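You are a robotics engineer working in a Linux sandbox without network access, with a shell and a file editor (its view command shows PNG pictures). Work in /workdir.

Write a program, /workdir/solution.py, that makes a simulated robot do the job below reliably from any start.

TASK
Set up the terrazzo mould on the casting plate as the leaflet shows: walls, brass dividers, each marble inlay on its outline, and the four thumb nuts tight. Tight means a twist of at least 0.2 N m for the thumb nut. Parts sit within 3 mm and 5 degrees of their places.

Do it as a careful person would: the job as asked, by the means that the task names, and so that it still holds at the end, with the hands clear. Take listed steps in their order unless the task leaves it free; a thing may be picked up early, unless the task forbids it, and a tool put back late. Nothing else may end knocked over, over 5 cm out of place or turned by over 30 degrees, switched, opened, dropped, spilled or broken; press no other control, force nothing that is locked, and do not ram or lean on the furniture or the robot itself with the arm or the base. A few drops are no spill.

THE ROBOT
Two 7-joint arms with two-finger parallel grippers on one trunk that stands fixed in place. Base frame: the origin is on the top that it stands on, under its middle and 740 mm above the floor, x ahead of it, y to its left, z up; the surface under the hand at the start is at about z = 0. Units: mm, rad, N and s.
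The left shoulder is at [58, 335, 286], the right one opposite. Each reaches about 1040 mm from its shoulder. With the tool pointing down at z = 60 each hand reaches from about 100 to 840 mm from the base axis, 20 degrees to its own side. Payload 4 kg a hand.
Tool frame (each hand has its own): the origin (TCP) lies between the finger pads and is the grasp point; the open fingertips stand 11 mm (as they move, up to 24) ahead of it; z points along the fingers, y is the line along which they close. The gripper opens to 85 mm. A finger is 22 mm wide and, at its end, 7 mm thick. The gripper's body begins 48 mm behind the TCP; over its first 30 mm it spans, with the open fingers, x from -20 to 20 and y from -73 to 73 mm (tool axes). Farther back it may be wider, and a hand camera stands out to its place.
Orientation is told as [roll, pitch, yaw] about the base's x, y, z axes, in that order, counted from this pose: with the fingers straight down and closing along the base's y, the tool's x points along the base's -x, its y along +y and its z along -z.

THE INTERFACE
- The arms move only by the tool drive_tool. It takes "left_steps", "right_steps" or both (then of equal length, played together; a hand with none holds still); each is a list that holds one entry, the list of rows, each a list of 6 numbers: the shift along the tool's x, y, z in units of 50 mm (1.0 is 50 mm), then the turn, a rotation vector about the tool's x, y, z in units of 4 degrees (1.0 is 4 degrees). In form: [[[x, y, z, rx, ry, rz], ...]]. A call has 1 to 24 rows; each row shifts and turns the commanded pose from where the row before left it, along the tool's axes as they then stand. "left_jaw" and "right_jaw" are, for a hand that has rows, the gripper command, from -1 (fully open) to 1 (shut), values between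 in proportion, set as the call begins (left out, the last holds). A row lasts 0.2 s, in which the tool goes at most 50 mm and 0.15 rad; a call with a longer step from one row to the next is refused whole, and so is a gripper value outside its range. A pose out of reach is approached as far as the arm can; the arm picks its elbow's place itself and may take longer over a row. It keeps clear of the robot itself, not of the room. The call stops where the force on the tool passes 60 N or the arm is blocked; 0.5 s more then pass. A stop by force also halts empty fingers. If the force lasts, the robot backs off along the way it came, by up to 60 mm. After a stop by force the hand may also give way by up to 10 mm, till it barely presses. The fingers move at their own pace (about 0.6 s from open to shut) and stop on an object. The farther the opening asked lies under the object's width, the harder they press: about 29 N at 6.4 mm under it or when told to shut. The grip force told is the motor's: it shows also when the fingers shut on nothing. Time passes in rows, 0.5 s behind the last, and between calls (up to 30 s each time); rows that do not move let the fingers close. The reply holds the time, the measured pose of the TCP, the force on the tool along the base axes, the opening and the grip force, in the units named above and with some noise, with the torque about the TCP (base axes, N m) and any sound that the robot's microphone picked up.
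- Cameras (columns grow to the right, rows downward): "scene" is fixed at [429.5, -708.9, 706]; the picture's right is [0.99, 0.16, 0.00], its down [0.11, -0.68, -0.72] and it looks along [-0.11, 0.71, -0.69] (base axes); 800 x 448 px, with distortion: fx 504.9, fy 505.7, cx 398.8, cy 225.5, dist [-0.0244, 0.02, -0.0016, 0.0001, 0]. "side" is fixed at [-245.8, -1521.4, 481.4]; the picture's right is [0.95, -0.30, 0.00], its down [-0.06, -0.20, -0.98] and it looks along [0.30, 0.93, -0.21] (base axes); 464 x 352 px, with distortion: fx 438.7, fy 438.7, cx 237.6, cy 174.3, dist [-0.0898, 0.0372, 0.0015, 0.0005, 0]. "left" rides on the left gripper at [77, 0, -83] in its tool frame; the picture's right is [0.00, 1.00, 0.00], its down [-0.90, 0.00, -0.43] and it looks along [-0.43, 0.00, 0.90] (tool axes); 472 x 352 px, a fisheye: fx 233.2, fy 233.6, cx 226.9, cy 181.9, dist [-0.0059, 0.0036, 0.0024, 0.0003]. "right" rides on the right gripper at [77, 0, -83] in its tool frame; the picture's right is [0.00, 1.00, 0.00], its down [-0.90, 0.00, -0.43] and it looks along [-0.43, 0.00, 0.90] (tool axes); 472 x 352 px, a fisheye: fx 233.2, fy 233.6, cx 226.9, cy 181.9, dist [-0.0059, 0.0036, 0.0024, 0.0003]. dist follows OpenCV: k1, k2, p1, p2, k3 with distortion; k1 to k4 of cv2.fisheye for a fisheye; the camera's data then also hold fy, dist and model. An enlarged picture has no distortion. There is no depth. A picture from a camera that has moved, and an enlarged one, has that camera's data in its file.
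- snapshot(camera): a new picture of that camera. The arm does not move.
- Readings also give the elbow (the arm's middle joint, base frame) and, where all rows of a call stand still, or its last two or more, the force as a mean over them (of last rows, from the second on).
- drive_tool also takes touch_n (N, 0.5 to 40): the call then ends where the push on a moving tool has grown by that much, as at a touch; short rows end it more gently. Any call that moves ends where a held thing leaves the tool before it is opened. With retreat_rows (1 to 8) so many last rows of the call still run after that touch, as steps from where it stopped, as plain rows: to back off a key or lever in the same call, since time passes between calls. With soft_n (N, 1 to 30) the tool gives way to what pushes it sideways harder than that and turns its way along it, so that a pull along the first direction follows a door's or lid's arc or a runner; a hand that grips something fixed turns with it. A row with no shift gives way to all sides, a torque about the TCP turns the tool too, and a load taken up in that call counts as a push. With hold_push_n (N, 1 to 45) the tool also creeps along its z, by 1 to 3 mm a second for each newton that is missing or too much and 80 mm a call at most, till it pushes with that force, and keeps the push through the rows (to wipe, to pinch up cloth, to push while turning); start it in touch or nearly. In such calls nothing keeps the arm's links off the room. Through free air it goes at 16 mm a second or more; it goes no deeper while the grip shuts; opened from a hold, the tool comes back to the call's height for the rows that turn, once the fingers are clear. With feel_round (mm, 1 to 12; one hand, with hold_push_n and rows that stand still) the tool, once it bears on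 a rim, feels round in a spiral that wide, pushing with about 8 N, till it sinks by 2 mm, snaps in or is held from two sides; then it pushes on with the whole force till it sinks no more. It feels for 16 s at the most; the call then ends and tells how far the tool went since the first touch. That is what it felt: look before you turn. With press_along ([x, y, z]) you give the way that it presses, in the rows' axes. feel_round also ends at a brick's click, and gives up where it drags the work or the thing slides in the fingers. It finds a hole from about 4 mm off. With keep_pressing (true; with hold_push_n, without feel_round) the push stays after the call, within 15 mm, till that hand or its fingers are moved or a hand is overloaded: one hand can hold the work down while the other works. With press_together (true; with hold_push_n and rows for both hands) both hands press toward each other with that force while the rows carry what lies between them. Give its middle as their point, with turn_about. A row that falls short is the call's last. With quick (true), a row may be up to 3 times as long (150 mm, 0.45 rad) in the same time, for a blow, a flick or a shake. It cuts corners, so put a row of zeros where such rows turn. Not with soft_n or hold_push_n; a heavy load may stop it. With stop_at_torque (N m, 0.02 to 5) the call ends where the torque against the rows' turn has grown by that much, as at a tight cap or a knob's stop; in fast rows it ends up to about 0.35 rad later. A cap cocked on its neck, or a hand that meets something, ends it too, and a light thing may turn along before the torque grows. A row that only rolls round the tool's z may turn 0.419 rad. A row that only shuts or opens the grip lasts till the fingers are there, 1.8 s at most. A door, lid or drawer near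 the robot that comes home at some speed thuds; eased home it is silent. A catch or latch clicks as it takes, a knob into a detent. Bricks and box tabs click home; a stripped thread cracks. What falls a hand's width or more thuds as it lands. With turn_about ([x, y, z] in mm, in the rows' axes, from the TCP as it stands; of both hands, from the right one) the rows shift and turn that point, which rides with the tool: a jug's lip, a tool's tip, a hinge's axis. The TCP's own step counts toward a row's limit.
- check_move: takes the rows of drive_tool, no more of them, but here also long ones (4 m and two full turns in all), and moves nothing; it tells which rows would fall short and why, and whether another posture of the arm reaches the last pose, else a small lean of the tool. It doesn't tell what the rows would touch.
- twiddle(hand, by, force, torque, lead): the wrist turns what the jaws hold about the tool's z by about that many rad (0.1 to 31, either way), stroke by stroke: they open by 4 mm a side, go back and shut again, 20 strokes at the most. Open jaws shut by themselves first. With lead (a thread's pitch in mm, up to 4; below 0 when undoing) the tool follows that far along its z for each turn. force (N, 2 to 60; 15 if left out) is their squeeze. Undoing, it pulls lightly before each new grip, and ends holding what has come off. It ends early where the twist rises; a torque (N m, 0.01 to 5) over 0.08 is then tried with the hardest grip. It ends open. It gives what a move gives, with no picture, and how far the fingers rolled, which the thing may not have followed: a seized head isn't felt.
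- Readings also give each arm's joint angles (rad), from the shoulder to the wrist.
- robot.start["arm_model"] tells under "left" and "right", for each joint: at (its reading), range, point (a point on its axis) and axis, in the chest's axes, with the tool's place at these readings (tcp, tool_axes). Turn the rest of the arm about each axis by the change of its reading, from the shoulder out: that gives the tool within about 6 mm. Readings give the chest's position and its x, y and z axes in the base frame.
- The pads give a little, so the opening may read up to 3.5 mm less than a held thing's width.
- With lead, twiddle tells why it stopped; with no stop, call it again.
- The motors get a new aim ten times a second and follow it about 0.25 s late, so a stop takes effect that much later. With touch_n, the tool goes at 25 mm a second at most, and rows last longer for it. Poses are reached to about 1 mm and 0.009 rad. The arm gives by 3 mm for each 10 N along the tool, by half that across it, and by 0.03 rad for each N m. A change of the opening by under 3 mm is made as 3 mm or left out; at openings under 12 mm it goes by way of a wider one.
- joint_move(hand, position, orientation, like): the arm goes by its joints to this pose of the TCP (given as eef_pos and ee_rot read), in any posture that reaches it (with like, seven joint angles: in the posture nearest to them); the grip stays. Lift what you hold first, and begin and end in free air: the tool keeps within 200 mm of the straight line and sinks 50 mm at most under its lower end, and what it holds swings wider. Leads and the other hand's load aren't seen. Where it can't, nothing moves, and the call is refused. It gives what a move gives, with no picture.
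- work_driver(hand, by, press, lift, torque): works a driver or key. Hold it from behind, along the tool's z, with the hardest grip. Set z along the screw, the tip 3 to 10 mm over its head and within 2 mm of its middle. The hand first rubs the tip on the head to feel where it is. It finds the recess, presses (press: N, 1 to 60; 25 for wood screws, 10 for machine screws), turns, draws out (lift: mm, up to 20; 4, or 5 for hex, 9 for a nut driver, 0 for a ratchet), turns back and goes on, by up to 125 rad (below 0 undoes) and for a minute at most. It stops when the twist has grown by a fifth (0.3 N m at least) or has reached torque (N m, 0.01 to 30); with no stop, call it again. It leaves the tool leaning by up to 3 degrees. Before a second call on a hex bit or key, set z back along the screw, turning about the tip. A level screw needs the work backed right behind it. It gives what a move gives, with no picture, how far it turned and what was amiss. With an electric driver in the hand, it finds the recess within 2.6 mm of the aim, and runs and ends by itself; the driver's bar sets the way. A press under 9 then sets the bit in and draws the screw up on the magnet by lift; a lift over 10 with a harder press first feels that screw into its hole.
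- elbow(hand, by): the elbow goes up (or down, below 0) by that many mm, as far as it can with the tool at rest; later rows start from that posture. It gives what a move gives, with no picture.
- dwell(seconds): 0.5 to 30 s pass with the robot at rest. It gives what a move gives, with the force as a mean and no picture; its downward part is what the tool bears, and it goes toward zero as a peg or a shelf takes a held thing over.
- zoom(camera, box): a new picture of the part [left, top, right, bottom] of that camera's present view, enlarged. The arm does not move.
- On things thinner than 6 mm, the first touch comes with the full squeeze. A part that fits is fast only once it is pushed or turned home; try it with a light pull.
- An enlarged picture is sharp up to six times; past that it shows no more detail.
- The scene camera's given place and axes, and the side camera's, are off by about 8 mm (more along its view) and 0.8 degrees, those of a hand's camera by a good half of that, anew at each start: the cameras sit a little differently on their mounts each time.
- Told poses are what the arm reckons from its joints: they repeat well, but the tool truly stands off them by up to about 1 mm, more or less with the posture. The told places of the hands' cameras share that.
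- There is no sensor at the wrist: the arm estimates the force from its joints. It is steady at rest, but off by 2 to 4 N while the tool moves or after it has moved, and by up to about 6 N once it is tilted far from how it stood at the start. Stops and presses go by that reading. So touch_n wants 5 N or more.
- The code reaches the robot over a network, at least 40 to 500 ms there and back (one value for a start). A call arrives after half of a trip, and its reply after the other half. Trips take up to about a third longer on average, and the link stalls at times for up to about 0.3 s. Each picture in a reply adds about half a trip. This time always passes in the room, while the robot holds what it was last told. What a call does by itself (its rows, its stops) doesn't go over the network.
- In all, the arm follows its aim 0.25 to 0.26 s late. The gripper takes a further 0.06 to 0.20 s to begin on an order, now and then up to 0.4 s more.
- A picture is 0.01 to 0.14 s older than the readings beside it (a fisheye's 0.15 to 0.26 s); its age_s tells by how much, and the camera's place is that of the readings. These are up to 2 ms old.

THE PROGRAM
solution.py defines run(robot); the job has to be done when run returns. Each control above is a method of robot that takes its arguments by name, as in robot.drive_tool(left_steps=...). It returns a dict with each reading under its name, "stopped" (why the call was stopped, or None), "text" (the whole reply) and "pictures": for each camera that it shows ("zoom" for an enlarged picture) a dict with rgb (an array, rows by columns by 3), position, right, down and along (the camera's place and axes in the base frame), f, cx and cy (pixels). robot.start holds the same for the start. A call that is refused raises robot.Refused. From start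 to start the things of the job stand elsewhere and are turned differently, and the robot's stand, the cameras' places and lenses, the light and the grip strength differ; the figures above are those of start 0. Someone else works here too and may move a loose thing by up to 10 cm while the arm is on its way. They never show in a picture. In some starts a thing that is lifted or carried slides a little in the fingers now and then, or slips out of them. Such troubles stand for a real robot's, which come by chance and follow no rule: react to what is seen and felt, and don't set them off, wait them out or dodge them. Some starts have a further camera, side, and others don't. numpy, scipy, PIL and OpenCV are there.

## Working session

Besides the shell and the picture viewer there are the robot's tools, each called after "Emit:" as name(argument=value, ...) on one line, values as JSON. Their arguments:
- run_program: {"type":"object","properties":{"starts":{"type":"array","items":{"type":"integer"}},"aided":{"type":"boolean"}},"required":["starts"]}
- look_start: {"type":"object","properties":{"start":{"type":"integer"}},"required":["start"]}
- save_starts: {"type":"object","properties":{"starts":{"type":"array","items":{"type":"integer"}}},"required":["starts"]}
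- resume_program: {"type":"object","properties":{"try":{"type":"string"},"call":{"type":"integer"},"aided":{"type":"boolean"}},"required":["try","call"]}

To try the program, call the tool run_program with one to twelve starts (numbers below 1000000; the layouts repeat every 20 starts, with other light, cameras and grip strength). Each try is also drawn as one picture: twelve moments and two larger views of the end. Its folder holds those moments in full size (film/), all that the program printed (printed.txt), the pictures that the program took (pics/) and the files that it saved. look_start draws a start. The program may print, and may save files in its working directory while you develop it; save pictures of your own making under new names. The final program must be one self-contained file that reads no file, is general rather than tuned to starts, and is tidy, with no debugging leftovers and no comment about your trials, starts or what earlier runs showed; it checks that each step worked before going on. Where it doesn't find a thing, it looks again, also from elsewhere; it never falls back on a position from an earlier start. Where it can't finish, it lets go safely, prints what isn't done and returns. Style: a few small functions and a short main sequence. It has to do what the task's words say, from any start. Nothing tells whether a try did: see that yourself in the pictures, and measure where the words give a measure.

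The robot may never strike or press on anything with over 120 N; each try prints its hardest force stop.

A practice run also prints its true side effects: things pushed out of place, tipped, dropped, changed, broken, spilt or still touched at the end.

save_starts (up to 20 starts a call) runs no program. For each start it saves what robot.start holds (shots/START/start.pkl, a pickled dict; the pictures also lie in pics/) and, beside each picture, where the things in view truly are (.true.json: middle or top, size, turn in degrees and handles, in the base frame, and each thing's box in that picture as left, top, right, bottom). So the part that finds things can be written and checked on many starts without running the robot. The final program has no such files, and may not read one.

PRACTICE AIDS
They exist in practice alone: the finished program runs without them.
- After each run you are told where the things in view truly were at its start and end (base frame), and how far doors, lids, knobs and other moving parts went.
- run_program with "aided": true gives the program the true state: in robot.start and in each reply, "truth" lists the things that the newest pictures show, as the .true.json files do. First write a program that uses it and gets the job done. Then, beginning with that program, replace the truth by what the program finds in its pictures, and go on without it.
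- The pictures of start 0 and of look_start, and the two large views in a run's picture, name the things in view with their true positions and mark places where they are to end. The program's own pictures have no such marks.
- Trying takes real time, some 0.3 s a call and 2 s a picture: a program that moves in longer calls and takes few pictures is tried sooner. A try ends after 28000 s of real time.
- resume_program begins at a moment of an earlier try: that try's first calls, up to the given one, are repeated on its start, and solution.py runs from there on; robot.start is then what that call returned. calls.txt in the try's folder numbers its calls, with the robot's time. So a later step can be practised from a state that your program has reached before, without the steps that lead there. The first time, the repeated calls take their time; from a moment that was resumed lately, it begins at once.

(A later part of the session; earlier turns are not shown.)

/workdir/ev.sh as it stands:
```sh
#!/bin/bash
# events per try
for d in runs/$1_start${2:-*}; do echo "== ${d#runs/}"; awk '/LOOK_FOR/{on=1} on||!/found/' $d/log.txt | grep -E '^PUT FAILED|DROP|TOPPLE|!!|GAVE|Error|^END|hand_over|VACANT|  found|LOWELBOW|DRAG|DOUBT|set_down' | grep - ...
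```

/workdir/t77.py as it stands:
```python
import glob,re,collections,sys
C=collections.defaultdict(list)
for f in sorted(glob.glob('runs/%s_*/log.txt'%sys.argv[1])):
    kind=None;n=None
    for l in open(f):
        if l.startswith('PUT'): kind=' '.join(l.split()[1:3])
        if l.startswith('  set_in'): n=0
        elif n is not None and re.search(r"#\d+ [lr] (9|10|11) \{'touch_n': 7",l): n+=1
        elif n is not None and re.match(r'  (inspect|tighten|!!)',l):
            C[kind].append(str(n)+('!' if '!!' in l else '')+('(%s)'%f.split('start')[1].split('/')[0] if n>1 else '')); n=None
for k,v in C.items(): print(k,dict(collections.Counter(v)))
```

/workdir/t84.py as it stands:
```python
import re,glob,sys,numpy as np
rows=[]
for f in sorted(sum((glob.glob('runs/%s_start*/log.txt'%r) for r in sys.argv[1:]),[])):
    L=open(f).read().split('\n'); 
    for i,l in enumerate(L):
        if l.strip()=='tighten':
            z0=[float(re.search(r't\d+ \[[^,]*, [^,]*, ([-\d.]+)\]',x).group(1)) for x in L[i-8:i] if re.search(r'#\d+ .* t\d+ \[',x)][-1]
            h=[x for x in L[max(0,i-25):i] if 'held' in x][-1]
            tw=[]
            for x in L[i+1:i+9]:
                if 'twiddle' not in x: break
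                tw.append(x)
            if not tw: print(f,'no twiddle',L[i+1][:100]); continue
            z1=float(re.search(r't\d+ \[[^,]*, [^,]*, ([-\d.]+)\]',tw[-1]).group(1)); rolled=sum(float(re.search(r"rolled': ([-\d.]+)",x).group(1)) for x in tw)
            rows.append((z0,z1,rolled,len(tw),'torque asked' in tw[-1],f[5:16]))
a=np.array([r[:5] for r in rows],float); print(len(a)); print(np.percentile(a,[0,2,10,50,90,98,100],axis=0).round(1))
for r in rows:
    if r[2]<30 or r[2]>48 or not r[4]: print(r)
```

Emit:
run_program(starts=[73,74,75,76,78,80,81,84,88,90,99,103])

```text
start 73: the program ran to its end; ended at 2264 s after 764 calls; force stops 0; side effects: none; picture: runs/035_start73/film.png
truly, at the start (base frame, mm): side wall middle [385.0, 125.0, 14.0], turned 180.0 degrees; end wall middle [436.0, 238.0, 14.0], turned 17.0 degrees; side wall middle [378.0, 177.0, 14.0], turned -176.0 degrees; end wall middle [370.0, 325.0, 14.0], turned -147.0 degrees; long divider middle [385.0, -330.0, 18.0], turned 0.0 degrees; short divider middle [385.0, -370.0, 18.0], turned 0.0 degrees; short divider middle [385.0, -410.0, 18.0], turned 0.0 degrees; short divider middle [385.0, -450.0, 18.0], turned 0.0 degrees; round inlay middle [135.0, -10.0, 12.0], turned -132.0 degrees; round inlay middle [183.0, -146.0, 12.0], turned 135.0 degrees; square inlay middle [217.0, 22.0, 12.0], turned -174.0 degrees; square inlay middle [135.0, -319.0, 12.0], turned 77.0 degrees; round inlay middle [290.0, -449.0, 12.0], turned -2.0 degrees; round inlay middle [129.0, -106.0, 12.0], turned -176.0 degrees; hexagon inlay middle [78.0, 121.0, 12.0], turned -62.0 degrees; hexagon inlay middle [301.0, -284.0, 12.0], turned 33.0 degrees
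truly, at the end (base frame, mm): side wall middle [314.0, -101.0, 29.0], turned -90.0 degrees; end wall middle [385.0, 20.0, 29.0], turned -180.0 degrees; side wall middle [456.0, -101.0, 29.0], turned 90.0 degrees; end wall middle [386.0, -222.0, 29.0], turned 0.0 degrees; long divider middle [385.0, -101.0, 27.0], turned -90.0 degrees; short divider middle [385.0, -100.0, 27.0], turned 0.0 degrees; short divider middle [385.0, -159.0, 27.0], turned 0.0 degrees; short divider middle [385.0, -42.0, 27.0], turned 0.0 degrees; round inlay middle [415.0, -188.0, 27.0], turned -177.0 degrees; round inlay middle [355.0, -14.0, 27.0], turned 90.0 degrees; square inlay middle [414.0, -130.0, 27.0], turned 45.0 degrees; square inlay middle [356.0, -71.0, 27.0], turned -46.0 degrees; round inlay middle [356.0, -129.0, 27.0], turned 133.0 degrees; round inlay middle [414.0, -71.0, 27.0], turned -131.0 degrees; hexagon inlay middle [414.0, -14.0, 27.0], turned -150.0 degrees; hexagon inlay middle [356.0, -188.0, 27.0], turned 29.0 degrees

start 74: the program ran to its end; ended at 2186 s after 883 calls; force stops 0; side effects: none; picture: runs/035_start74/film.png
truly, at the start (base frame, mm): side wall middle [380.0, 25.0, 14.0], turned 180.0 degrees; end wall middle [362.0, 174.0, 14.0], turned -162.0 degrees; side wall middle [401.0, 99.0, 14.0], turned 176.0 degrees; end wall middle [173.0, 159.0, 14.0], turned 34.0 degrees; long divider middle [385.0, -430.0, 18.0], turned 0.0 degrees; short divider middle [385.0, -470.0, 18.0], turned 0.0 degrees; short divider middle [385.0, -510.0, 18.0], turned 0.0 degrees; short divider middle [385.0, -550.0, 18.0], turned 0.0 degrees; round inlay middle [301.0, -400.0, 12.0], turned -2.0 degrees; round inlay middle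 [178.0, -136.0, 12.0], turned -116.0 degrees; square inlay middle [186.0, -209.0, 12.0], turned -105.0 degrees; square inlay middle [246.0, -313.0, 12.0], turned 36.0 degrees; round inlay middle [363.0, -393.0, 12.0], turned 112.0 degrees; round inlay middle [140.0, -32.0, 12.0], turned -30.0 degrees; hexagon inlay middle [193.0, -375.0, 12.0], turned 10.0 degrees; hexagon inlay middle [91.0, -445.0, 12.0], turned 95.0 degrees
truly, at the end (base frame, mm): side wall middle [315.0, -200.0, 29.0], turned -90.0 degrees; end wall middle [385.0, -79.0, 29.0], turned -180.0 degrees; side wall middle [456.0, -200.0, 29.0], turned 90.0 degrees; end wall middle [386.0, -321.0, 29.0], turned 0.0 degrees; long divider middle [385.0, -200.0, 27.0], turned -90.0 degrees; short divider middle [385.0, -259.0, 27.0], turned 0.0 degrees; short divider middle [385.0, -200.0, 27.0], turned 0.0 degrees; short divider middle [386.0, -142.0, 27.0], turned -180.0 degrees; round inlay middle [356.0, -113.0, 27.0], turned -92.0 degrees; round inlay middle [415.0, -288.0, 27.0], turned -26.0 degrees; square inlay middle [415.0, -229.0, 27.0], turned 44.0 degrees; square inlay middle [357.0, -172.0, 27.0], turned -45.0 degrees; round inlay middle [415.0, -171.0, 27.0], turned -8.0 degrees; round inlay middle [356.0, -230.0, 27.0], turned 149.0 degrees; hexagon inlay middle [414.0, -113.0, 27.0], turned 31.0 degrees; hexagon inlay middle [358.0, -289.0, 27.0], turned -90.0 degrees

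start 75: the program ran to its end; ended at 2400 s after 856 calls; force stops 0; side effects: none; picture: runs/035_start75/film.png
truly, at the start (base frame, mm): side wall middle [285.0, 225.0, 14.0], turned 180.0 degrees; end wall middle [346.0, 446.0, 14.0], turned 79.0 degrees; side wall middle [309.0, 315.0, 14.0], turned -4.0 degrees; end wall middle [231.0, 497.0, 14.0], turned -24.0 degrees; long divider middle [285.0, -230.0, 18.0], turned 0.0 degrees; short divider middle [285.0, -270.0, 18.0], turned 0.0 degrees; short divider middle [285.0, -310.0, 18.0], turned 0.0 degrees; short divider middle [285.0, -350.0, 18.0], turned 0.0 degrees; round inlay middle [180.0, -194.0, 12.0], turned 173.0 degrees; round inlay middle [121.0, -138.0, 12.0], turned 67.0 degrees; square inlay middle [105.0, -251.0, 12.0], turned 100.0 degrees; square inlay middle [392.0, -186.0, 12.0], turned 30.0 degrees; round inlay middle [276.0, -189.0, 12.0], turned 136.0 degrees; round inlay middle [116.0, 33.0, 12.0], turned 61.0 degrees; hexagon inlay middle [55.0, -151.0, 12.0], turned -40.0 degrees; hexagon inlay middle [166.0, 157.0, 12.0], turned -52.0 degrees
truly, at the end (base frame, mm): side wall middle [214.0, 0.0, 29.0], turned -90.0 degrees; end wall middle [285.0, -121.0, 29.0], turned 0.0 degrees; side wall middle [355.0, 0.0, 29.0], turned 90.0 degrees; end wall middle [285.0, 121.0, 29.0], turned 180.0 degrees; long divider middle [285.0, 0.0, 27.0], turned 90.0 degrees; short divider middle [285.0, 57.0, 27.0], turned -180.0 degrees; short divider middle [285.0, 0.0, 27.0], turned 180.0 degrees; short divider middle [286.0, -58.0, 27.0], turned -180.0 degrees; round inlay middle [255.0, 86.0, 27.0], turned -157.0 degrees; round inlay middle [314.0,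 -88.0, 27.0], turned 68.0 degrees; square inlay middle [256.0, 28.0, 27.0], turned 45.0 degrees; square inlay middle [313.0, -28.0, 27.0], turned -136.0 degrees; round inlay middle [314.0, 28.0, 27.0], turned -89.0 degrees; round inlay middle [255.0, -30.0, 27.0], turned -89.0 degrees; hexagon inlay middle [256.0, -87.0, 27.0], turned -151.0 degrees; hexagon inlay middle [313.0, 87.0, 27.0], turned -150.0 degrees

start 76: the program ran to its end; ended at 2122 s after 817 calls; force stops 0; side effects: none; picture: runs/035_start76/film.png
truly, at the start (base frame, mm): side wall middle [387.0, 255.0, 14.0], turned 176.0 degrees; end wall middle [475.0, 527.0, 14.0], turned -150.0 degrees; side wall middle [164.0, 300.0, 14.0], turned -87.0 degrees; end wall middle [288.0, 354.0, 14.0], turned 43.0 degrees; long divider middle [416.0, -169.0, 12.0], turned -1.0 degrees; short divider middle [385.0, -270.0, 18.0], turned 0.0 degrees; short divider middle [385.0, -310.0, 18.0], turned 0.0 degrees; short divider middle [385.0, -350.0, 18.0], turned 0.0 degrees; round inlay middle [286.0, -312.0, 12.0], turned 48.0 degrees; round inlay middle [259.0, -113.0, 12.0], turned 20.0 degrees; square inlay middle [116.0, -69.0, 12.0], turned -116.0 degrees; square inlay middle [466.0, -237.0, 12.0], turned -180.0 degrees; round inlay middle [230.0, 161.0, 12.0], turned 74.0 degrees; round inlay middle [83.0, -197.0, 12.0], turned -83.0 degrees; hexagon inlay middle [148.0, -136.0, 12.0], turned 167.0 degrees; hexagon inlay middle [505.0, -39.0, 12.0], turned -6.0 degrees
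truly, at the end (base frame, mm): side wall middle [315.0, 0.0, 29.0], turned -90.0 degrees; end wall middle [385.0, -122.0, 29.0], turned 0.0 degrees; side wall middle [456.0, 0.0, 29.0], turned 90.0 degrees; end wall middle [386.0, 121.0, 29.0], turned -180.0 degrees; long divider middle [385.0, 0.0, 27.0], turned 90.0 degrees; short divider middle [386.0, -58.0, 27.0], turned 0.0 degrees; short divider middle [386.0, 58.0, 27.0], turned 180.0 degrees; short divider middle [385.0, 0.0, 27.0], turned 0.0 degrees; round inlay middle [356.0, 87.0, 27.0], turned -42.0 degrees; round inlay middle [414.0, -87.0, 27.0], turned 140.0 degrees; square inlay middle [357.0, 29.0, 27.0], turned 134.0 degrees; square inlay middle [414.0, -28.0, 27.0], turned -136.0 degrees; round inlay middle [356.0, -29.0, 27.0], turned 119.0 degrees; round inlay middle [414.0, 29.0, 27.0], turned 8.0 degrees; hexagon inlay middle [414.0, 86.0, 27.0], turned 30.0 degrees; hexagon inlay middle [357.0, -88.0, 27.0], turned -91.0 degrees

start 78: the program ran to its end; ended at 2292 s after 982 calls; force stops 0; side effects: none; picture: runs/035_start78/film.png
truly, at the start (base frame, mm): side wall middle [371.0, 76.0, 14.0], turned 178.0 degrees; end wall middle [219.0, 208.0, 14.0], turned 100.0 degrees; side wall middle [458.0, 155.0, 14.0], turned -175.0 degrees; end wall middle [514.0, 252.0, 14.0], turned 2.0 degrees; long divider middle [332.0, -335.0, 12.0], turned -3.0 degrees; short divider middle [385.0, -420.0, 18.0], turned 0.0 degrees; short divider middle [385.0, -460.0, 18.0], turned 0.0 degrees; short divider middle [385.0, -500.0, 18.0], turned 0.0 degrees; round inlay middle [220.0, -419.0, 12.0], turned 97.0 degrees; round inlay middle [179.0, -237.0, 12.0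], turned 176.0 degrees; square inlay middle [156.0, -152.0, 12.0], turned -3.0 degrees; square inlay middle [259.0, -158.0, 12.0], turned 26.0 degrees; round inlay middle [509.0, -329.0, 12.0], turned 83.0 degrees; round inlay middle [178.0, -330.0, 12.0], turned 177.0 degrees; hexagon inlay middle [175.0, 95.0, 12.0], turned 49.0 degrees; hexagon inlay middle [153.0, 21.0, 12.0], turned 71.0 degrees
truly, at the end (base frame, mm): side wall middle [314.0, -151.0, 29.0], turned -90.0 degrees; end wall middle [385.0, -272.0, 29.0], turned 0.0 degrees; side wall middle [456.0, -151.0, 29.0], turned 90.0 degrees; end wall middle [385.0, -30.0, 29.0], turned 180.0 degrees; long divider middle [384.0, -151.0, 27.0], turned -90.0 degrees; short divider middle [384.0, -209.0, 27.0], turned 0.0 degrees; short divider middle [384.0, -151.0, 27.0], turned 0.0 degrees; short divider middle [385.0, -93.0, 27.0], turned 0.0 degrees; round inlay middle [356.0, -64.0, 27.0], turned 65.0 degrees; round inlay middle [415.0, -238.0, 27.0], turned -109.0 degrees; square inlay middle [415.0, -180.0, 27.0], turned -45.0 degrees; square inlay middle [356.0, -123.0, 27.0], turned -136.0 degrees; round inlay middle [414.0, -122.0, 27.0], turned 23.0 degrees; round inlay middle [355.0, -180.0, 27.0], turned 132.0 degrees; hexagon inlay middle [356.0, -237.0, 27.0], turned 90.0 degrees; hexagon inlay middle [414.0, -64.0, 27.0], turned -150.0 degrees

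start 80: the program ran to its end; ended at 1889 s after 758 calls; force stops 0; side effects: none; picture: runs/035_start80/film.png
truly, at the start (base frame, mm): side wall middle [380.0, 230.0, 14.0], turned -179.0 degrees; end wall middle [374.0, 434.0, 14.0], turned 167.0 degrees; side wall middle [389.0, 295.0, 14.0], turned -179.0 degrees; end wall middle [188.0, 465.0, 14.0], turned 68.0 degrees; long divider middle [369.0, -230.0, 18.0], turned 0.0 degrees; short divider middle [385.0, -270.0, 18.0], turned 0.0 degrees; short divider middle [385.0, -310.0, 18.0], turned 0.0 degrees; short divider middle [385.0, -350.0, 18.0], turned 0.0 degrees; round inlay middle [91.0, 84.0, 12.0], turned -120.0 degrees; round inlay middle [196.0, 296.0, 12.0], turned -168.0 degrees; square inlay middle [220.0, -1.0, 12.0], turned -170.0 degrees; square inlay middle [476.0, -181.0, 12.0], turned 85.0 degrees; round inlay middle [246.0, -281.0, 12.0], turned 109.0 degrees; round inlay middle [534.0, 166.0, 12.0], turned 52.0 degrees; hexagon inlay middle [145.0, -132.0, 12.0], turned 134.0 degrees; hexagon inlay middle [161.0, 132.0, 12.0], turned -43.0 degrees
truly, at the end (base frame, mm): side wall middle [315.0, 0.0, 29.0], turned -90.0 degrees; end wall middle [385.0, -122.0, 29.0], turned 0.0 degrees; side wall middle [456.0, -1.0, 29.0], turned 90.0 degrees; end wall middle [386.0, 121.0, 29.0], turned 180.0 degrees; long divider middle [386.0, 0.0, 27.0], turned 90.0 degrees; short divider middle [385.0, -59.0, 27.0], turned 0.0 degrees; short divider middle [386.0, 0.0, 27.0], turned 0.0 degrees; short divider middle [386.0, 57.0, 27.0], turned 180.0 degrees; round inlay middle [415.0, -87.0, 27.0], turned -165.0 degrees; round inlay middle [357.0, 86.0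, 27.0], turned 146.0 degrees; square inlay middle [415.0, -28.0, 27.0], turned -137.0 degrees; square inlay middle [357.0, 28.0, 27.0], turned 135.0 degrees; round inlay middle [356.0, -29.0, 27.0], turned 63.0 degrees; round inlay middle [415.0, 28.0, 27.0], turned -172.0 degrees; hexagon inlay middle [357.0, -87.0, 27.0], turned 29.0 degrees; hexagon inlay middle [414.0, 86.0, 27.0], turned -90.0 degrees

start 81: the program ran to its end; ended at 1896 s after 766 calls; force stops 0; side effects: none; picture: runs/035_start81/film.png
truly, at the start (base frame, mm): side wall middle [372.0, 234.0, 14.0], turned 178.0 degrees; end wall middle [499.0, 128.0, 14.0], turned 98.0 degrees; side wall middle [383.0, 299.0, 14.0], turned 179.0 degrees; end wall middle [527.0, 448.0, 14.0], turned 91.0 degrees; long divider middle [337.0, -202.0, 12.0], turned 17.0 degrees; short divider middle [385.0, -270.0, 18.0], turned 0.0 degrees; short divider middle [385.0, -310.0, 18.0], turned 0.0 degrees; short divider middle [385.0, -350.0, 18.0], turned 0.0 degrees; round inlay middle [201.0, -314.0, 12.0], turned -75.0 degrees; round inlay middle [146.0, -142.0, 12.0], turned 48.0 degrees; square inlay middle [262.0, -290.0, 12.0], turned 8.0 degrees; square inlay middle [383.0, -473.0, 12.0], turned -56.0 degrees; round inlay middle [107.0, 13.0, 12.0], turned -172.0 degrees; round inlay middle [180.0, -30.0, 12.0], turned -170.0 degrees; hexagon inlay middle [205.0, 361.0, 12.0], turned -38.0 degrees; hexagon inlay middle [167.0, 97.0, 12.0], turned 15.0 degrees
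truly, at the end (base frame, mm): side wall middle [456.0, 0.0, 29.0], turned 90.0 degrees; end wall middle [385.0, 121.0, 29.0], turned -180.0 degrees; side wall middle [315.0, 0.0, 29.0], turned -90.0 degrees; end wall middle [386.0, -121.0, 29.0], turned 0.0 degrees; long divider middle [385.0, 0.0, 27.0], turned 90.0 degrees; short divider middle [385.0, -57.0, 27.0], turned 0.0 degrees; short divider middle [385.0, 0.0, 27.0], turned 0.0 degrees; short divider middle [386.0, 58.0, 27.0], turned -180.0 degrees; round inlay middle [356.0, 87.0, 27.0], turned -166.0 degrees; round inlay middle [415.0, -87.0, 27.0], turned 138.0 degrees; square inlay middle [356.0, 29.0, 27.0], turned -136.0 degrees; square inlay middle [415.0, -29.0, 27.0], turned -136.0 degrees; round inlay middle [357.0, -28.0, 27.0], turned 128.0 degrees; round inlay middle [415.0, 30.0, 27.0], turned -125.0 degrees; hexagon inlay middle [356.0, -87.0, 27.0], turned 30.0 degrees; hexagon inlay middle [414.0, 87.0, 27.0], turned -30.0 degrees

start 84: the program ran to its end; ended at 1961 s after 766 calls; force stops 0; side effects: none; picture: runs/035_start84/film.png
truly, at the start (base frame, mm): side wall middle [365.0, 111.0, 14.0], turned 171.0 degrees; end wall middle [348.0, 432.0, 14.0], turned 47.0 degrees; side wall middle [266.0, 190.0, 14.0], turned -178.0 degrees; end wall middle [215.0, 323.0, 14.0], turned 1.0 degrees; long divider middle [378.0, -299.0, 12.0], turned 0.0 degrees; short divider middle [385.0, -370.0, 18.0], turned 0.0 degrees; short divider middle [385.0, -410.0, 18.0], turned 0.0 degrees; short divider middle [385.0, -450.0, 18.0], turned 0.0 degrees; round inlay middle [285.0, -422.0, 12.0], turned 76.0 degrees; round inlay middle [327.0, 254.0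, 12.0], turned 88.0 degrees; square inlay middle [215.0, 15.0, 12.0], turned 124.0 degrees; square inlay middle [201.0, -134.0, 12.0], turned -17.0 degrees; round inlay middle [267.0, -156.0, 12.0], turned -1.0 degrees; round inlay middle [97.0, -136.0, 12.0], turned -6.0 degrees; hexagon inlay middle [205.0, -56.0, 12.0], turned 76.0 degrees; hexagon inlay middle [247.0, -337.0, 12.0], turned 73.0 degrees
truly, at the end (base frame, mm): side wall middle [315.0, -100.0, 29.0], turned -90.0 degrees; end wall middle [385.0, -222.0, 29.0], turned 0.0 degrees; side wall middle [456.0, -100.0, 29.0], turned 90.0 degrees; end wall middle [385.0, 21.0, 29.0], turned -180.0 degrees; long divider middle [385.0, -100.0, 27.0], turned -90.0 degrees; short divider middle [385.0, -42.0, 27.0], turned 0.0 degrees; short divider middle [385.0, -100.0, 27.0], turned 0.0 degrees; short divider middle [386.0, -158.0, 27.0], turned 0.0 degrees; round inlay middle [356.0, -13.0, 27.0], turned -14.0 degrees; round inlay middle [416.0, -187.0, 27.0], turned 43.0 degrees; square inlay middle [356.0, -71.0, 27.0], turned 46.0 degrees; square inlay middle [415.0, -130.0, 27.0], turned 45.0 degrees; round inlay middle [415.0, -71.0, 27.0], turned -145.0 degrees; round inlay middle [356.0, -129.0, 27.0], turned -142.0 degrees; hexagon inlay middle [415.0, -13.0, 27.0], turned -150.0 degrees; hexagon inlay middle [355.0, -188.0, 27.0], turned -31.0 degrees

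start 88: the program ran to its end; ended at 2802 s after 1085 calls; force stops 0; side effects: none; picture: runs/035_start88/film.png
truly, at the start (base frame, mm): side wall middle [369.0, 135.0, 14.0], turned 179.0 degrees; end wall middle [519.0, 354.0, 14.0], turned -102.0 degrees; side wall middle [274.0, 231.0, 14.0], turned -1.0 degrees; end wall middle [415.0, 352.0, 14.0], turned 39.0 degrees; long divider middle [396.0, -250.0, 12.0], turned -7.0 degrees; short divider middle [385.0, -320.0, 18.0], turned 0.0 degrees; short divider middle [385.0, -360.0, 18.0], turned 0.0 degrees; short divider middle [385.0, -400.0, 18.0], turned 0.0 degrees; round inlay middle [190.0, -97.0, 12.0], turned -170.0 degrees; round inlay middle [356.0, 466.0, 12.0], turned 117.0 degrees; square inlay middle [106.0, -243.0, 12.0], turned -134.0 degrees; square inlay middle [291.0, -368.0, 12.0], turned -66.0 degrees; round inlay middle [191.0, -53.0, 12.0], turned -87.0 degrees; round inlay middle [148.0, 89.0, 12.0], turned -21.0 degrees; hexagon inlay middle [164.0, -212.0, 12.0], turned -94.0 degrees; hexagon inlay middle [209.0, 82.0, 12.0], turned 3.0 degrees
truly, at the end (base frame, mm): side wall middle [455.0, -50.0, 29.0], turned 90.0 degrees; end wall middle [385.0, 72.0, 29.0], turned 180.0 degrees; side wall middle [316.0, -49.0, 29.0], turned -90.0 degrees; end wall middle [387.0, -171.0, 29.0], turned 0.0 degrees; long divider middle [386.0, -50.0, 27.0], turned -90.0 degrees; short divider middle [385.0, 8.0, 27.0], turned 0.0 degrees; short divider middle [385.0, -50.0, 27.0], turned 0.0 degrees; short divider middle [386.0, -108.0, 27.0], turned 0.0 degrees; round inlay middle [356.0, 37.0, 27.0], turned 24.0 degrees; round inlay middle [415.0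, -137.0, 27.0], turned 73.0 degrees; square inlay middle [357.0, -21.0, 27.0], turned -45.0 degrees; square inlay middle [414.0, -79.0, 27.0], turned -47.0 degrees; round inlay middle [415.0, -21.0, 27.0], turned -42.0 degrees; round inlay middle [356.0, -78.0, 27.0], turned -66.0 degrees; hexagon inlay middle [356.0, -137.0, 27.0], turned 149.0 degrees; hexagon inlay middle [414.0, 36.0, 27.0], turned -29.0 degrees

start 90: the program ran to its end; ended at 2165 s after 780 calls; force stops 0; side effects: none; picture: runs/035_start90/film.png
truly, at the start (base frame, mm): side wall middle [358.0, 111.0, 14.0], turned 9.0 degrees; end wall middle [90.0, 107.0, 14.0], turned -74.0 degrees; side wall middle [372.0, 379.0, 14.0], turned 0.0 degrees; end wall middle [670.0, 45.0, 14.0], turned 179.0 degrees; long divider middle [385.0, -380.0, 18.0], turned 0.0 degrees; short divider middle [385.0, -420.0, 18.0], turned 0.0 degrees; short divider middle [385.0, -460.0, 18.0], turned 0.0 degrees; short divider middle [385.0, -500.0, 18.0], turned 0.0 degrees; round inlay middle [225.0, -304.0, 12.0], turned -154.0 degrees; round inlay middle [251.0, -167.0, 12.0], turned -128.0 degrees; square inlay middle [517.0, -69.0, 12.0], turned -152.0 degrees; square inlay middle [508.0, -199.0, 12.0], turned 25.0 degrees; round inlay middle [268.0, 26.0, 12.0], turned -151.0 degrees; round inlay middle [189.0, -356.0, 12.0], turned 31.0 degrees; hexagon inlay middle [223.0, -107.0, 12.0], turned -169.0 degrees; hexagon inlay middle [101.0, -88.0, 12.0], turned -100.0 degrees
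truly, at the end (base frame, mm): side wall middle [316.0, -150.0, 29.0], turned -90.0 degrees; end wall middle [386.0, -271.0, 29.0], turned 0.0 degrees; side wall middle [456.0, -150.0, 29.0], turned 90.0 degrees; end wall middle [385.0, -29.0, 29.0], turned -180.0 degrees; long divider middle [386.0, -150.0, 27.0], turned -90.0 degrees; short divider middle [386.0, -150.0, 27.0], turned 0.0 degrees; short divider middle [386.0, -92.0, 27.0], turned 0.0 degrees; short divider middle [386.0, -207.0, 27.0], turned 0.0 degrees; round inlay middle [356.0, -63.0, 27.0], turned 115.0 degrees; round inlay middle [415.0, -237.0, 27.0], turned -173.0 degrees; square inlay middle [415.0, -178.0, 27.0], turned -44.0 degrees; square inlay middle [356.0, -120.0, 27.0], turned 135.0 degrees; round inlay middle [415.0, -120.0, 27.0], turned -29.0 degrees; round inlay middle [357.0, -179.0, 27.0], turned -104.0 degrees; hexagon inlay middle [415.0, -62.0, 27.0], turned -29.0 degrees; hexagon inlay middle [357.0, -237.0, 27.0], turned -90.0 degrees

start 99: the program ran to its end; ended at 2361 s after 810 calls; force stops 0; side effects: none; picture: runs/035_start99/film.png
truly, at the start (base frame, mm): side wall middle [335.0, 175.0, 14.0], turned 180.0 degrees; end wall middle [346.0, 138.0, 14.0], turned 2.0 degrees; side wall middle [357.0, 248.0, 14.0], turned 175.0 degrees; end wall middle [644.0, 299.0, 14.0], turned -65.0 degrees; long divider middle [335.0, -280.0, 18.0], turned 0.0 degrees; short divider middle [335.0, -320.0, 18.0], turned 0.0 degrees; short divider middle [335.0, -360.0, 18.0], turned 0.0 degrees; short divider middle [335.0, -400.0, 18.0], turned 0.0 degrees; round inlay middle [177.0, -119.0, 12.0], turned -16.0 degrees; round inlay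 middle [160.0, 90.0, 12.0], turned -85.0 degrees; square inlay middle [214.0, 345.0, 12.0], turned -36.0 degrees; square inlay middle [165.0, -41.0, 12.0], turned -98.0 degrees; round inlay middle [275.0, -239.0, 12.0], turned 63.0 degrees; round inlay middle [61.0, -241.0, 12.0], turned 155.0 degrees; hexagon inlay middle [71.0, -163.0, 12.0], turned 1.0 degrees; hexagon inlay middle [208.0, -397.0, 12.0], turned 61.0 degrees
truly, at the end (base frame, mm): side wall middle [406.0, -50.0, 29.0], turned 90.0 degrees; end wall middle [335.0, 71.0, 29.0], turned -180.0 degrees; side wall middle [265.0, -50.0, 29.0], turned -90.0 degrees; end wall middle [335.0, -172.0, 29.0], turned 0.0 degrees; long divider middle [335.0, -50.0, 27.0], turned 90.0 degrees; short divider middle [335.0, 8.0, 27.0], turned -180.0 degrees; short divider middle [335.0, -50.0, 27.0], turned 0.0 degrees; short divider middle [335.0, -108.0, 27.0], turned 0.0 degrees; round inlay middle [305.0, 38.0, 27.0], turned -151.0 degrees; round inlay middle [365.0, -137.0, 27.0], turned 96.0 degrees; square inlay middle [306.0, -21.0, 27.0], turned 45.0 degrees; square inlay middle [364.0, -80.0, 27.0], turned -135.0 degrees; round inlay middle [364.0, -21.0, 27.0], turned -161.0 degrees; round inlay middle [306.0, -80.0, 27.0], turned 65.0 degrees; hexagon inlay middle [364.0, 37.0, 27.0], turned -90.0 degrees; hexagon inlay middle [307.0, -138.0, 27.0], turned 29.0 degrees

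start 103: the program ran to its end; ended at 2020 s after 777 calls; force stops 0; side effects: none; picture: runs/035_start103/film.png
truly, at the start (base frame, mm): side wall middle [344.0, 142.0, 14.0], turned 180.0 degrees; end wall middle [335.0, 245.0, 14.0], turned 180.0 degrees; side wall middle [387.0, 194.0, 14.0], turned -176.0 degrees; end wall middle [283.0, 361.0, 14.0], turned 82.0 degrees; long divider middle [371.0, -286.0, 12.0], turned 9.0 degrees; short divider middle [385.0, -370.0, 18.0], turned 0.0 degrees; short divider middle [385.0, -410.0, 18.0], turned 0.0 degrees; short divider middle [385.0, -450.0, 18.0], turned 0.0 degrees; round inlay middle [167.0, -34.0, 12.0], turned 47.0 degrees; round inlay middle [102.0, -90.0, 12.0], turned 48.0 degrees; square inlay middle [255.0, -375.0, 12.0], turned 177.0 degrees; square inlay middle [177.0, 44.0, 12.0], turned -74.0 degrees; round inlay middle [213.0, -172.0, 12.0], turned 53.0 degrees; round inlay middle [155.0, 136.0, 12.0], turned 131.0 degrees; hexagon inlay middle [256.0, 69.0, 12.0], turned 117.0 degrees; hexagon inlay middle [510.0, -171.0, 12.0], turned 88.0 degrees
truly, at the end (base frame, mm): side wall middle [315.0, -100.0, 29.0], turned -90.0 degrees; end wall middle [385.0, -221.0, 29.0], turned 0.0 degrees; side wall middle [456.0, -100.0, 29.0], turned 90.0 degrees; end wall middle [386.0, 21.0, 29.0], turned 180.0 degrees; long divider middle [386.0, -100.0, 27.0], turned -90.0 degrees; short divider middle [386.0, -42.0, 27.0], turned 0.0 degrees; short divider middle [386.0, -101.0, 27.0], turned 0.0 degrees; short divider middle [385.0, -158.0, 27.0], turned 0.0 degrees; round inlay middle [414.0, -187.0, 27.0], turned 2.0 degrees; round inlay middle [356.0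, -13.0, 27.0], turned -87.0 degrees; square inlay middle [356.0, -71.0, 27.0], turned 135.0 degrees; square inlay middle [415.0, -130.0, 27.0], turned -45.0 degrees; round inlay middle [356.0, -129.0, 27.0], turned 7.0 degrees; round inlay middle [415.0, -72.0, 27.0], turned 86.0 degrees; hexagon inlay middle [414.0, -13.0, 27.0], turned 89.0 degrees; hexagon inlay middle [357.0, -188.0, 27.0], turned 150.0 degrees
```

```bash
cd /workdir; N=40 W=110 ./ev.sh 035; python t77.py 035; python t84.py 035
```

```text
== 035_start103
!! the blue round isnt seen upright in the hand call 416;set_down;END real 2655 cpu 88 calls 777 pics 195;
== 035_start73
DOUBT (red square 0.79 [134 -319 0 0 0 77] );!! there is no way to take the red square call 490;!! the fingers cant get at the red square call 490;found 503 [(red square 0.82 [135 -319 0 0 0 78] )];set_down;END real 2845 cpu 94 calls 764 pics 187;
== 035_start74
set_down;END real 2913 cpu 111 calls 883 pics 199;
== 035_start75
set_down;!! STRUCK [(black hexagon 1 [256 -87 15 0 0 -90] )];found 679 [(black hexagon 1 [256 -87 15 0 0 30] )];set_down;END real 3056 cpu 118 calls 856 pics 212;
== 035_start76
!! the side wall slipped out call 83;found 99 [(side wall 0.84 [390 275 0 0 0 172] )];set_down;!! the short slipped out call 332;found 345 [(short 0.94 [382 -351 6 0 0 0] )];END real 2808 cpu 136 calls 817 pics 202;
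== 035_start78
DOUBT (side wall 0.88 [371 75 0 0 0 179] );!! the side wall isnt where it was call 74;found 88 [(side wall 0.87 [329 47 0 0 0 178] )];!! the end wall slipped out call 183;found 197 [(end wall/0 0.93 [222 214 0 0 0 97] )];hand_over;set_down;!! the short slipped out call 367;found 379 [(short 0 [393 -452 15 0 0 -180] )];DOUBT (short 0 [393 -452 15 0 0 -180] );found 460 [(short/0 0.77 [413 -348 0 0 0 0] )];hand_over;!! the short slipped out call 477;found 489 [(short 0.66 [448 -356 0 0 0 139] )];!! the red square slipped out call 687;found 701 [(red square 0.82 [265 -52 0 0 0 56] )];!! the green round slipped out call 769;found 782 [(green round 0.82 [220 -419 0 0 0 0] )];set_down;END real 3053 cpu 201 calls 982 pics 248;
== 035_start80
DOUBT (side wall 0.93 [389 296 0 0 0 -180] );!! the side wall isnt where it was call 74;found 90 [(side wall 0.88 [442 288 0 0 0 180] )];set_down;END real 2579 cpu 116 calls 758 pics 193;
== 035_start81
DOUBT (black hexagon 0 [205 361 0 0 0 22] );!! the black hexagon isnt where it was call 376;!! the plate isnt seen call 390;found 390 [(black hexagon 0.79 [264 313 0 0 0 26] )];set_down;END real 2610 cpu 87 calls 766 pics 189;
== 035_start84
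set_down;END real 2692 cpu 83 calls 766 pics 185;
== 035_start88
DOUBT (side wall 0.68 [369 134 0 0 0 179] );!! the side wall isnt where it was call 99;found 113 [(side wall 0.83 [329 214 0 0 0 -179] )];set_down;!! the red square slipped out call 534;found 548 [(red square 0.85 [370 54 15 0 0 89] )];DOUBT (red square 0.85 [370 54 15 0 0 89] );DRAG (red square 0.85 [370 54 15 0 0 89] ) [-11.16 -14.12   0.  ];!! the fingers cant get at the red square call 559;found 576 [(red square 0 [360 41 15 0 0 -1] )];DOUBT (red square 0 [360 42 15 0 0 -1] );DRAG (red square 0 [360 42 15 0 0 -1] ) [-1.88 -2.34  0.  ];!! the fingers cant get at the red square call 590;found 606 [(red square 0.86 [359 40 15 0 0 89] )];set_down;DOUBT (green round 0.73 [191 -98 0 0 0 0] );!! the green round isnt where it was call 702;found 716 [(green round 0.82 [176 -87 -1 0 -1 0] )];!! the green round isnt seen upright in the hand call 753;set_down;!! the thumb nut slipped out call 891;found 904 [(thumb nut/0 0.69 [548 394 -2 -3 -1 -50] )];set_down;!! the thumb nut slipped out call 927;found 940 [(thumb nut/2 0.78 [522 332 -2 0 -2 0] )];set_down;END real 3527 cpu 272 calls 1085 pics 267;
== 035_start90
set_down;DOUBT (blue round 0.67 [268 26 0 0 0 0] );!! the blue round isnt where it was call 446;found 463 [(blue round 0.86 [326 98 0 0 0 0] )];END real 2806 cpu 105 calls 780 pics 194;
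== 035_start99
set_down;END real 2933 cpu 90 calls 810 pics 189;
side wall {'1': 24, '0!': 1}
end wall {'1': 23, '0!': 1, '3(88)': 1}
long divider {'1': 12}
short divider {'1': 36, '0!': 1}
black hexagon {'1': 24}
blue round {'0!': 1, '1': 24}
red square {'1': 24, '0!': 2}
green round {'1': 24, '0!': 1}
thumb nut {'1': 48, '0!': 1}
48
[[77.4 67.2 37.4  3.   1. ]
 [78.2 69.  37.6  3.   1. ]
 [78.7 70.3 37.8  3.   1. ]
 [79.5 72.  38.1  3.   1. ]
 [80.4 75.2 38.4  3.   1. ]
 [80.7 77.4 39.5  3.1  1. ]
 [81.2 78.2 53.8  4.   1. ]]
(80.4, 78.2, 53.755, 4, True, '035_start99')
```

```bash
cd /workdir && grep -n "PUT black\|checked" runs/035_start74/log.txt | cut -c1-330
```

```text
157:  checked [127, 128, 133, 134, 137, 138] si 0.80 0.6; si 0.76 0.5;
248:  checked [195, 196, 199, 200, 203, 204] si 0.77 0.4; si 0.76 0.5; en 0.84 0.7; en 0.87 0.6;
305:  checked [238, 239, 242, 243, 246, 247] si 0.81 0.2; si 0.79 0.4; en 0.87 0.1; en 0.87 0.1; lo 0.84 0.5;
451:  checked [343, 344, 347, 348, 351, 352] si 0.82 0.4; si 0.82 0.1; en 0.88 0.3; en 0.86 0.1; lo 0.85 0.0; sh 0.87 0.1; sh 0.91 0.0; sh 0.90 0.4;
452:PUT black hexagon inlay [-87.0, 29.0] call 352 real 986
481:PUT black hexagon inlay [-87.0, 29.0] call 375 real 1038
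522:PUT black hexagon inlay [87.0, -29.0] call 404 real 1082
555:PUT black hexagon inlay [87.0, -29.0] call 431 real 1141
917:  checked [692, 693, 696, 697, 700, 701] si 0.81 0.3; si 0.82 0.2; en 0.83 0.2; en 0.83 0.4; lo 0.90 0.2; sh 0.92 0.0; sh 0.93 0.1; sh 0.92 0.5; bl 0.80 0.6; bl 0.84 2.0; bl 0.82 0.2; bl 0.88 0.6; re 0.86 0.8; re 0.87 0.4; gr 0.86 0.4; gr 0.89 0.5;
1154:  checked [872, 873, 876, 877, 880, 881] si 0.79 0.3; si 0.82 0.1; en 0.84 0.2; en 0.83 0.2; lo 0.89 0.2; sh 0.90 0.0; sh 0.93 0.0; sh 0.92 0.5; bl 0.80 0.6; bl 0.86 1.9; bl 0.81 0.2; bl 0.89 0.6; re 0.88 0.7; re 0.88 0.4; gr 0.88 0.3; gr 0.88 0.5;
```

```bash
cd /workdir; ls; wc -l src/*; cat mk.sh
```

```text
ba.py
base.py
cal.pkl
cams_011_0.pkl
cams_011_2.pkl
collect_tail.py
ctx.sh
dev_tail.py
e1.py
e2.py
e3.py
e4.py
e5.py
e6.py
e7.py
ed.py
ev.sh
exp_tail.py
inject_tail.py
mk.sh
mv.py
off.py
old
ov.py
pics
recal.pkl
rep.sh
resume_tail.py
runs
shots
sl.py
solution.py
sq.sh
src
start0
t1.py
t10.py
t11.py
t12.py
t13.py
t14.py
t15.py
t16.py
t17.py
t18.py
t19.py
t2.py
t20.py
t21.py
t22.py
t23.py
t24.py
t25.py
t26.py
t27.py
t28.py
t3.py
t30.py
t31.py
t32.py
t33.py
t34.py
t35.py
t36.py
t37.py
t38.py
t39.py
t4.py
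t40.py
t41.py
t5.py
t50.py
t51.py
t52.py
t53.py
t54.py
t6.py
t60.py
t61.py
t62.py
t63.py
t64.py
t65.py
t66.py
t67.py
t68.py
t69.py
t7.py
t70.py
t71.py
t72.py
t73.py
t74.py
t75.py
t76.py
t77.py
t78.py
t79.py
t8.py
t80.py
t81.py
t82.py
t83.py
t84.py
t9.py
topple_tail.py
u.py
v
x0.pkl
y0.pkl
   82 src/1_geometry.py
  330 src/2_things.py
  162 src/3_vision.py
  248 src/4_finding.py
  207 src/5_arm.py
  239 src/6_planning.py
  225 src/7_bench.py
  364 src/8_job.py
 1857 total
#!/bin/bash
# mk.sh [final | extra tail files]
cd /workdir
if [ "$1" = final ]; then cat src/*.py > solution.py; else cat src/*.py dev_tail.py "$@" > solution.py; fi
python -c "import ast;ast.parse(open('solution.py').read())"
```

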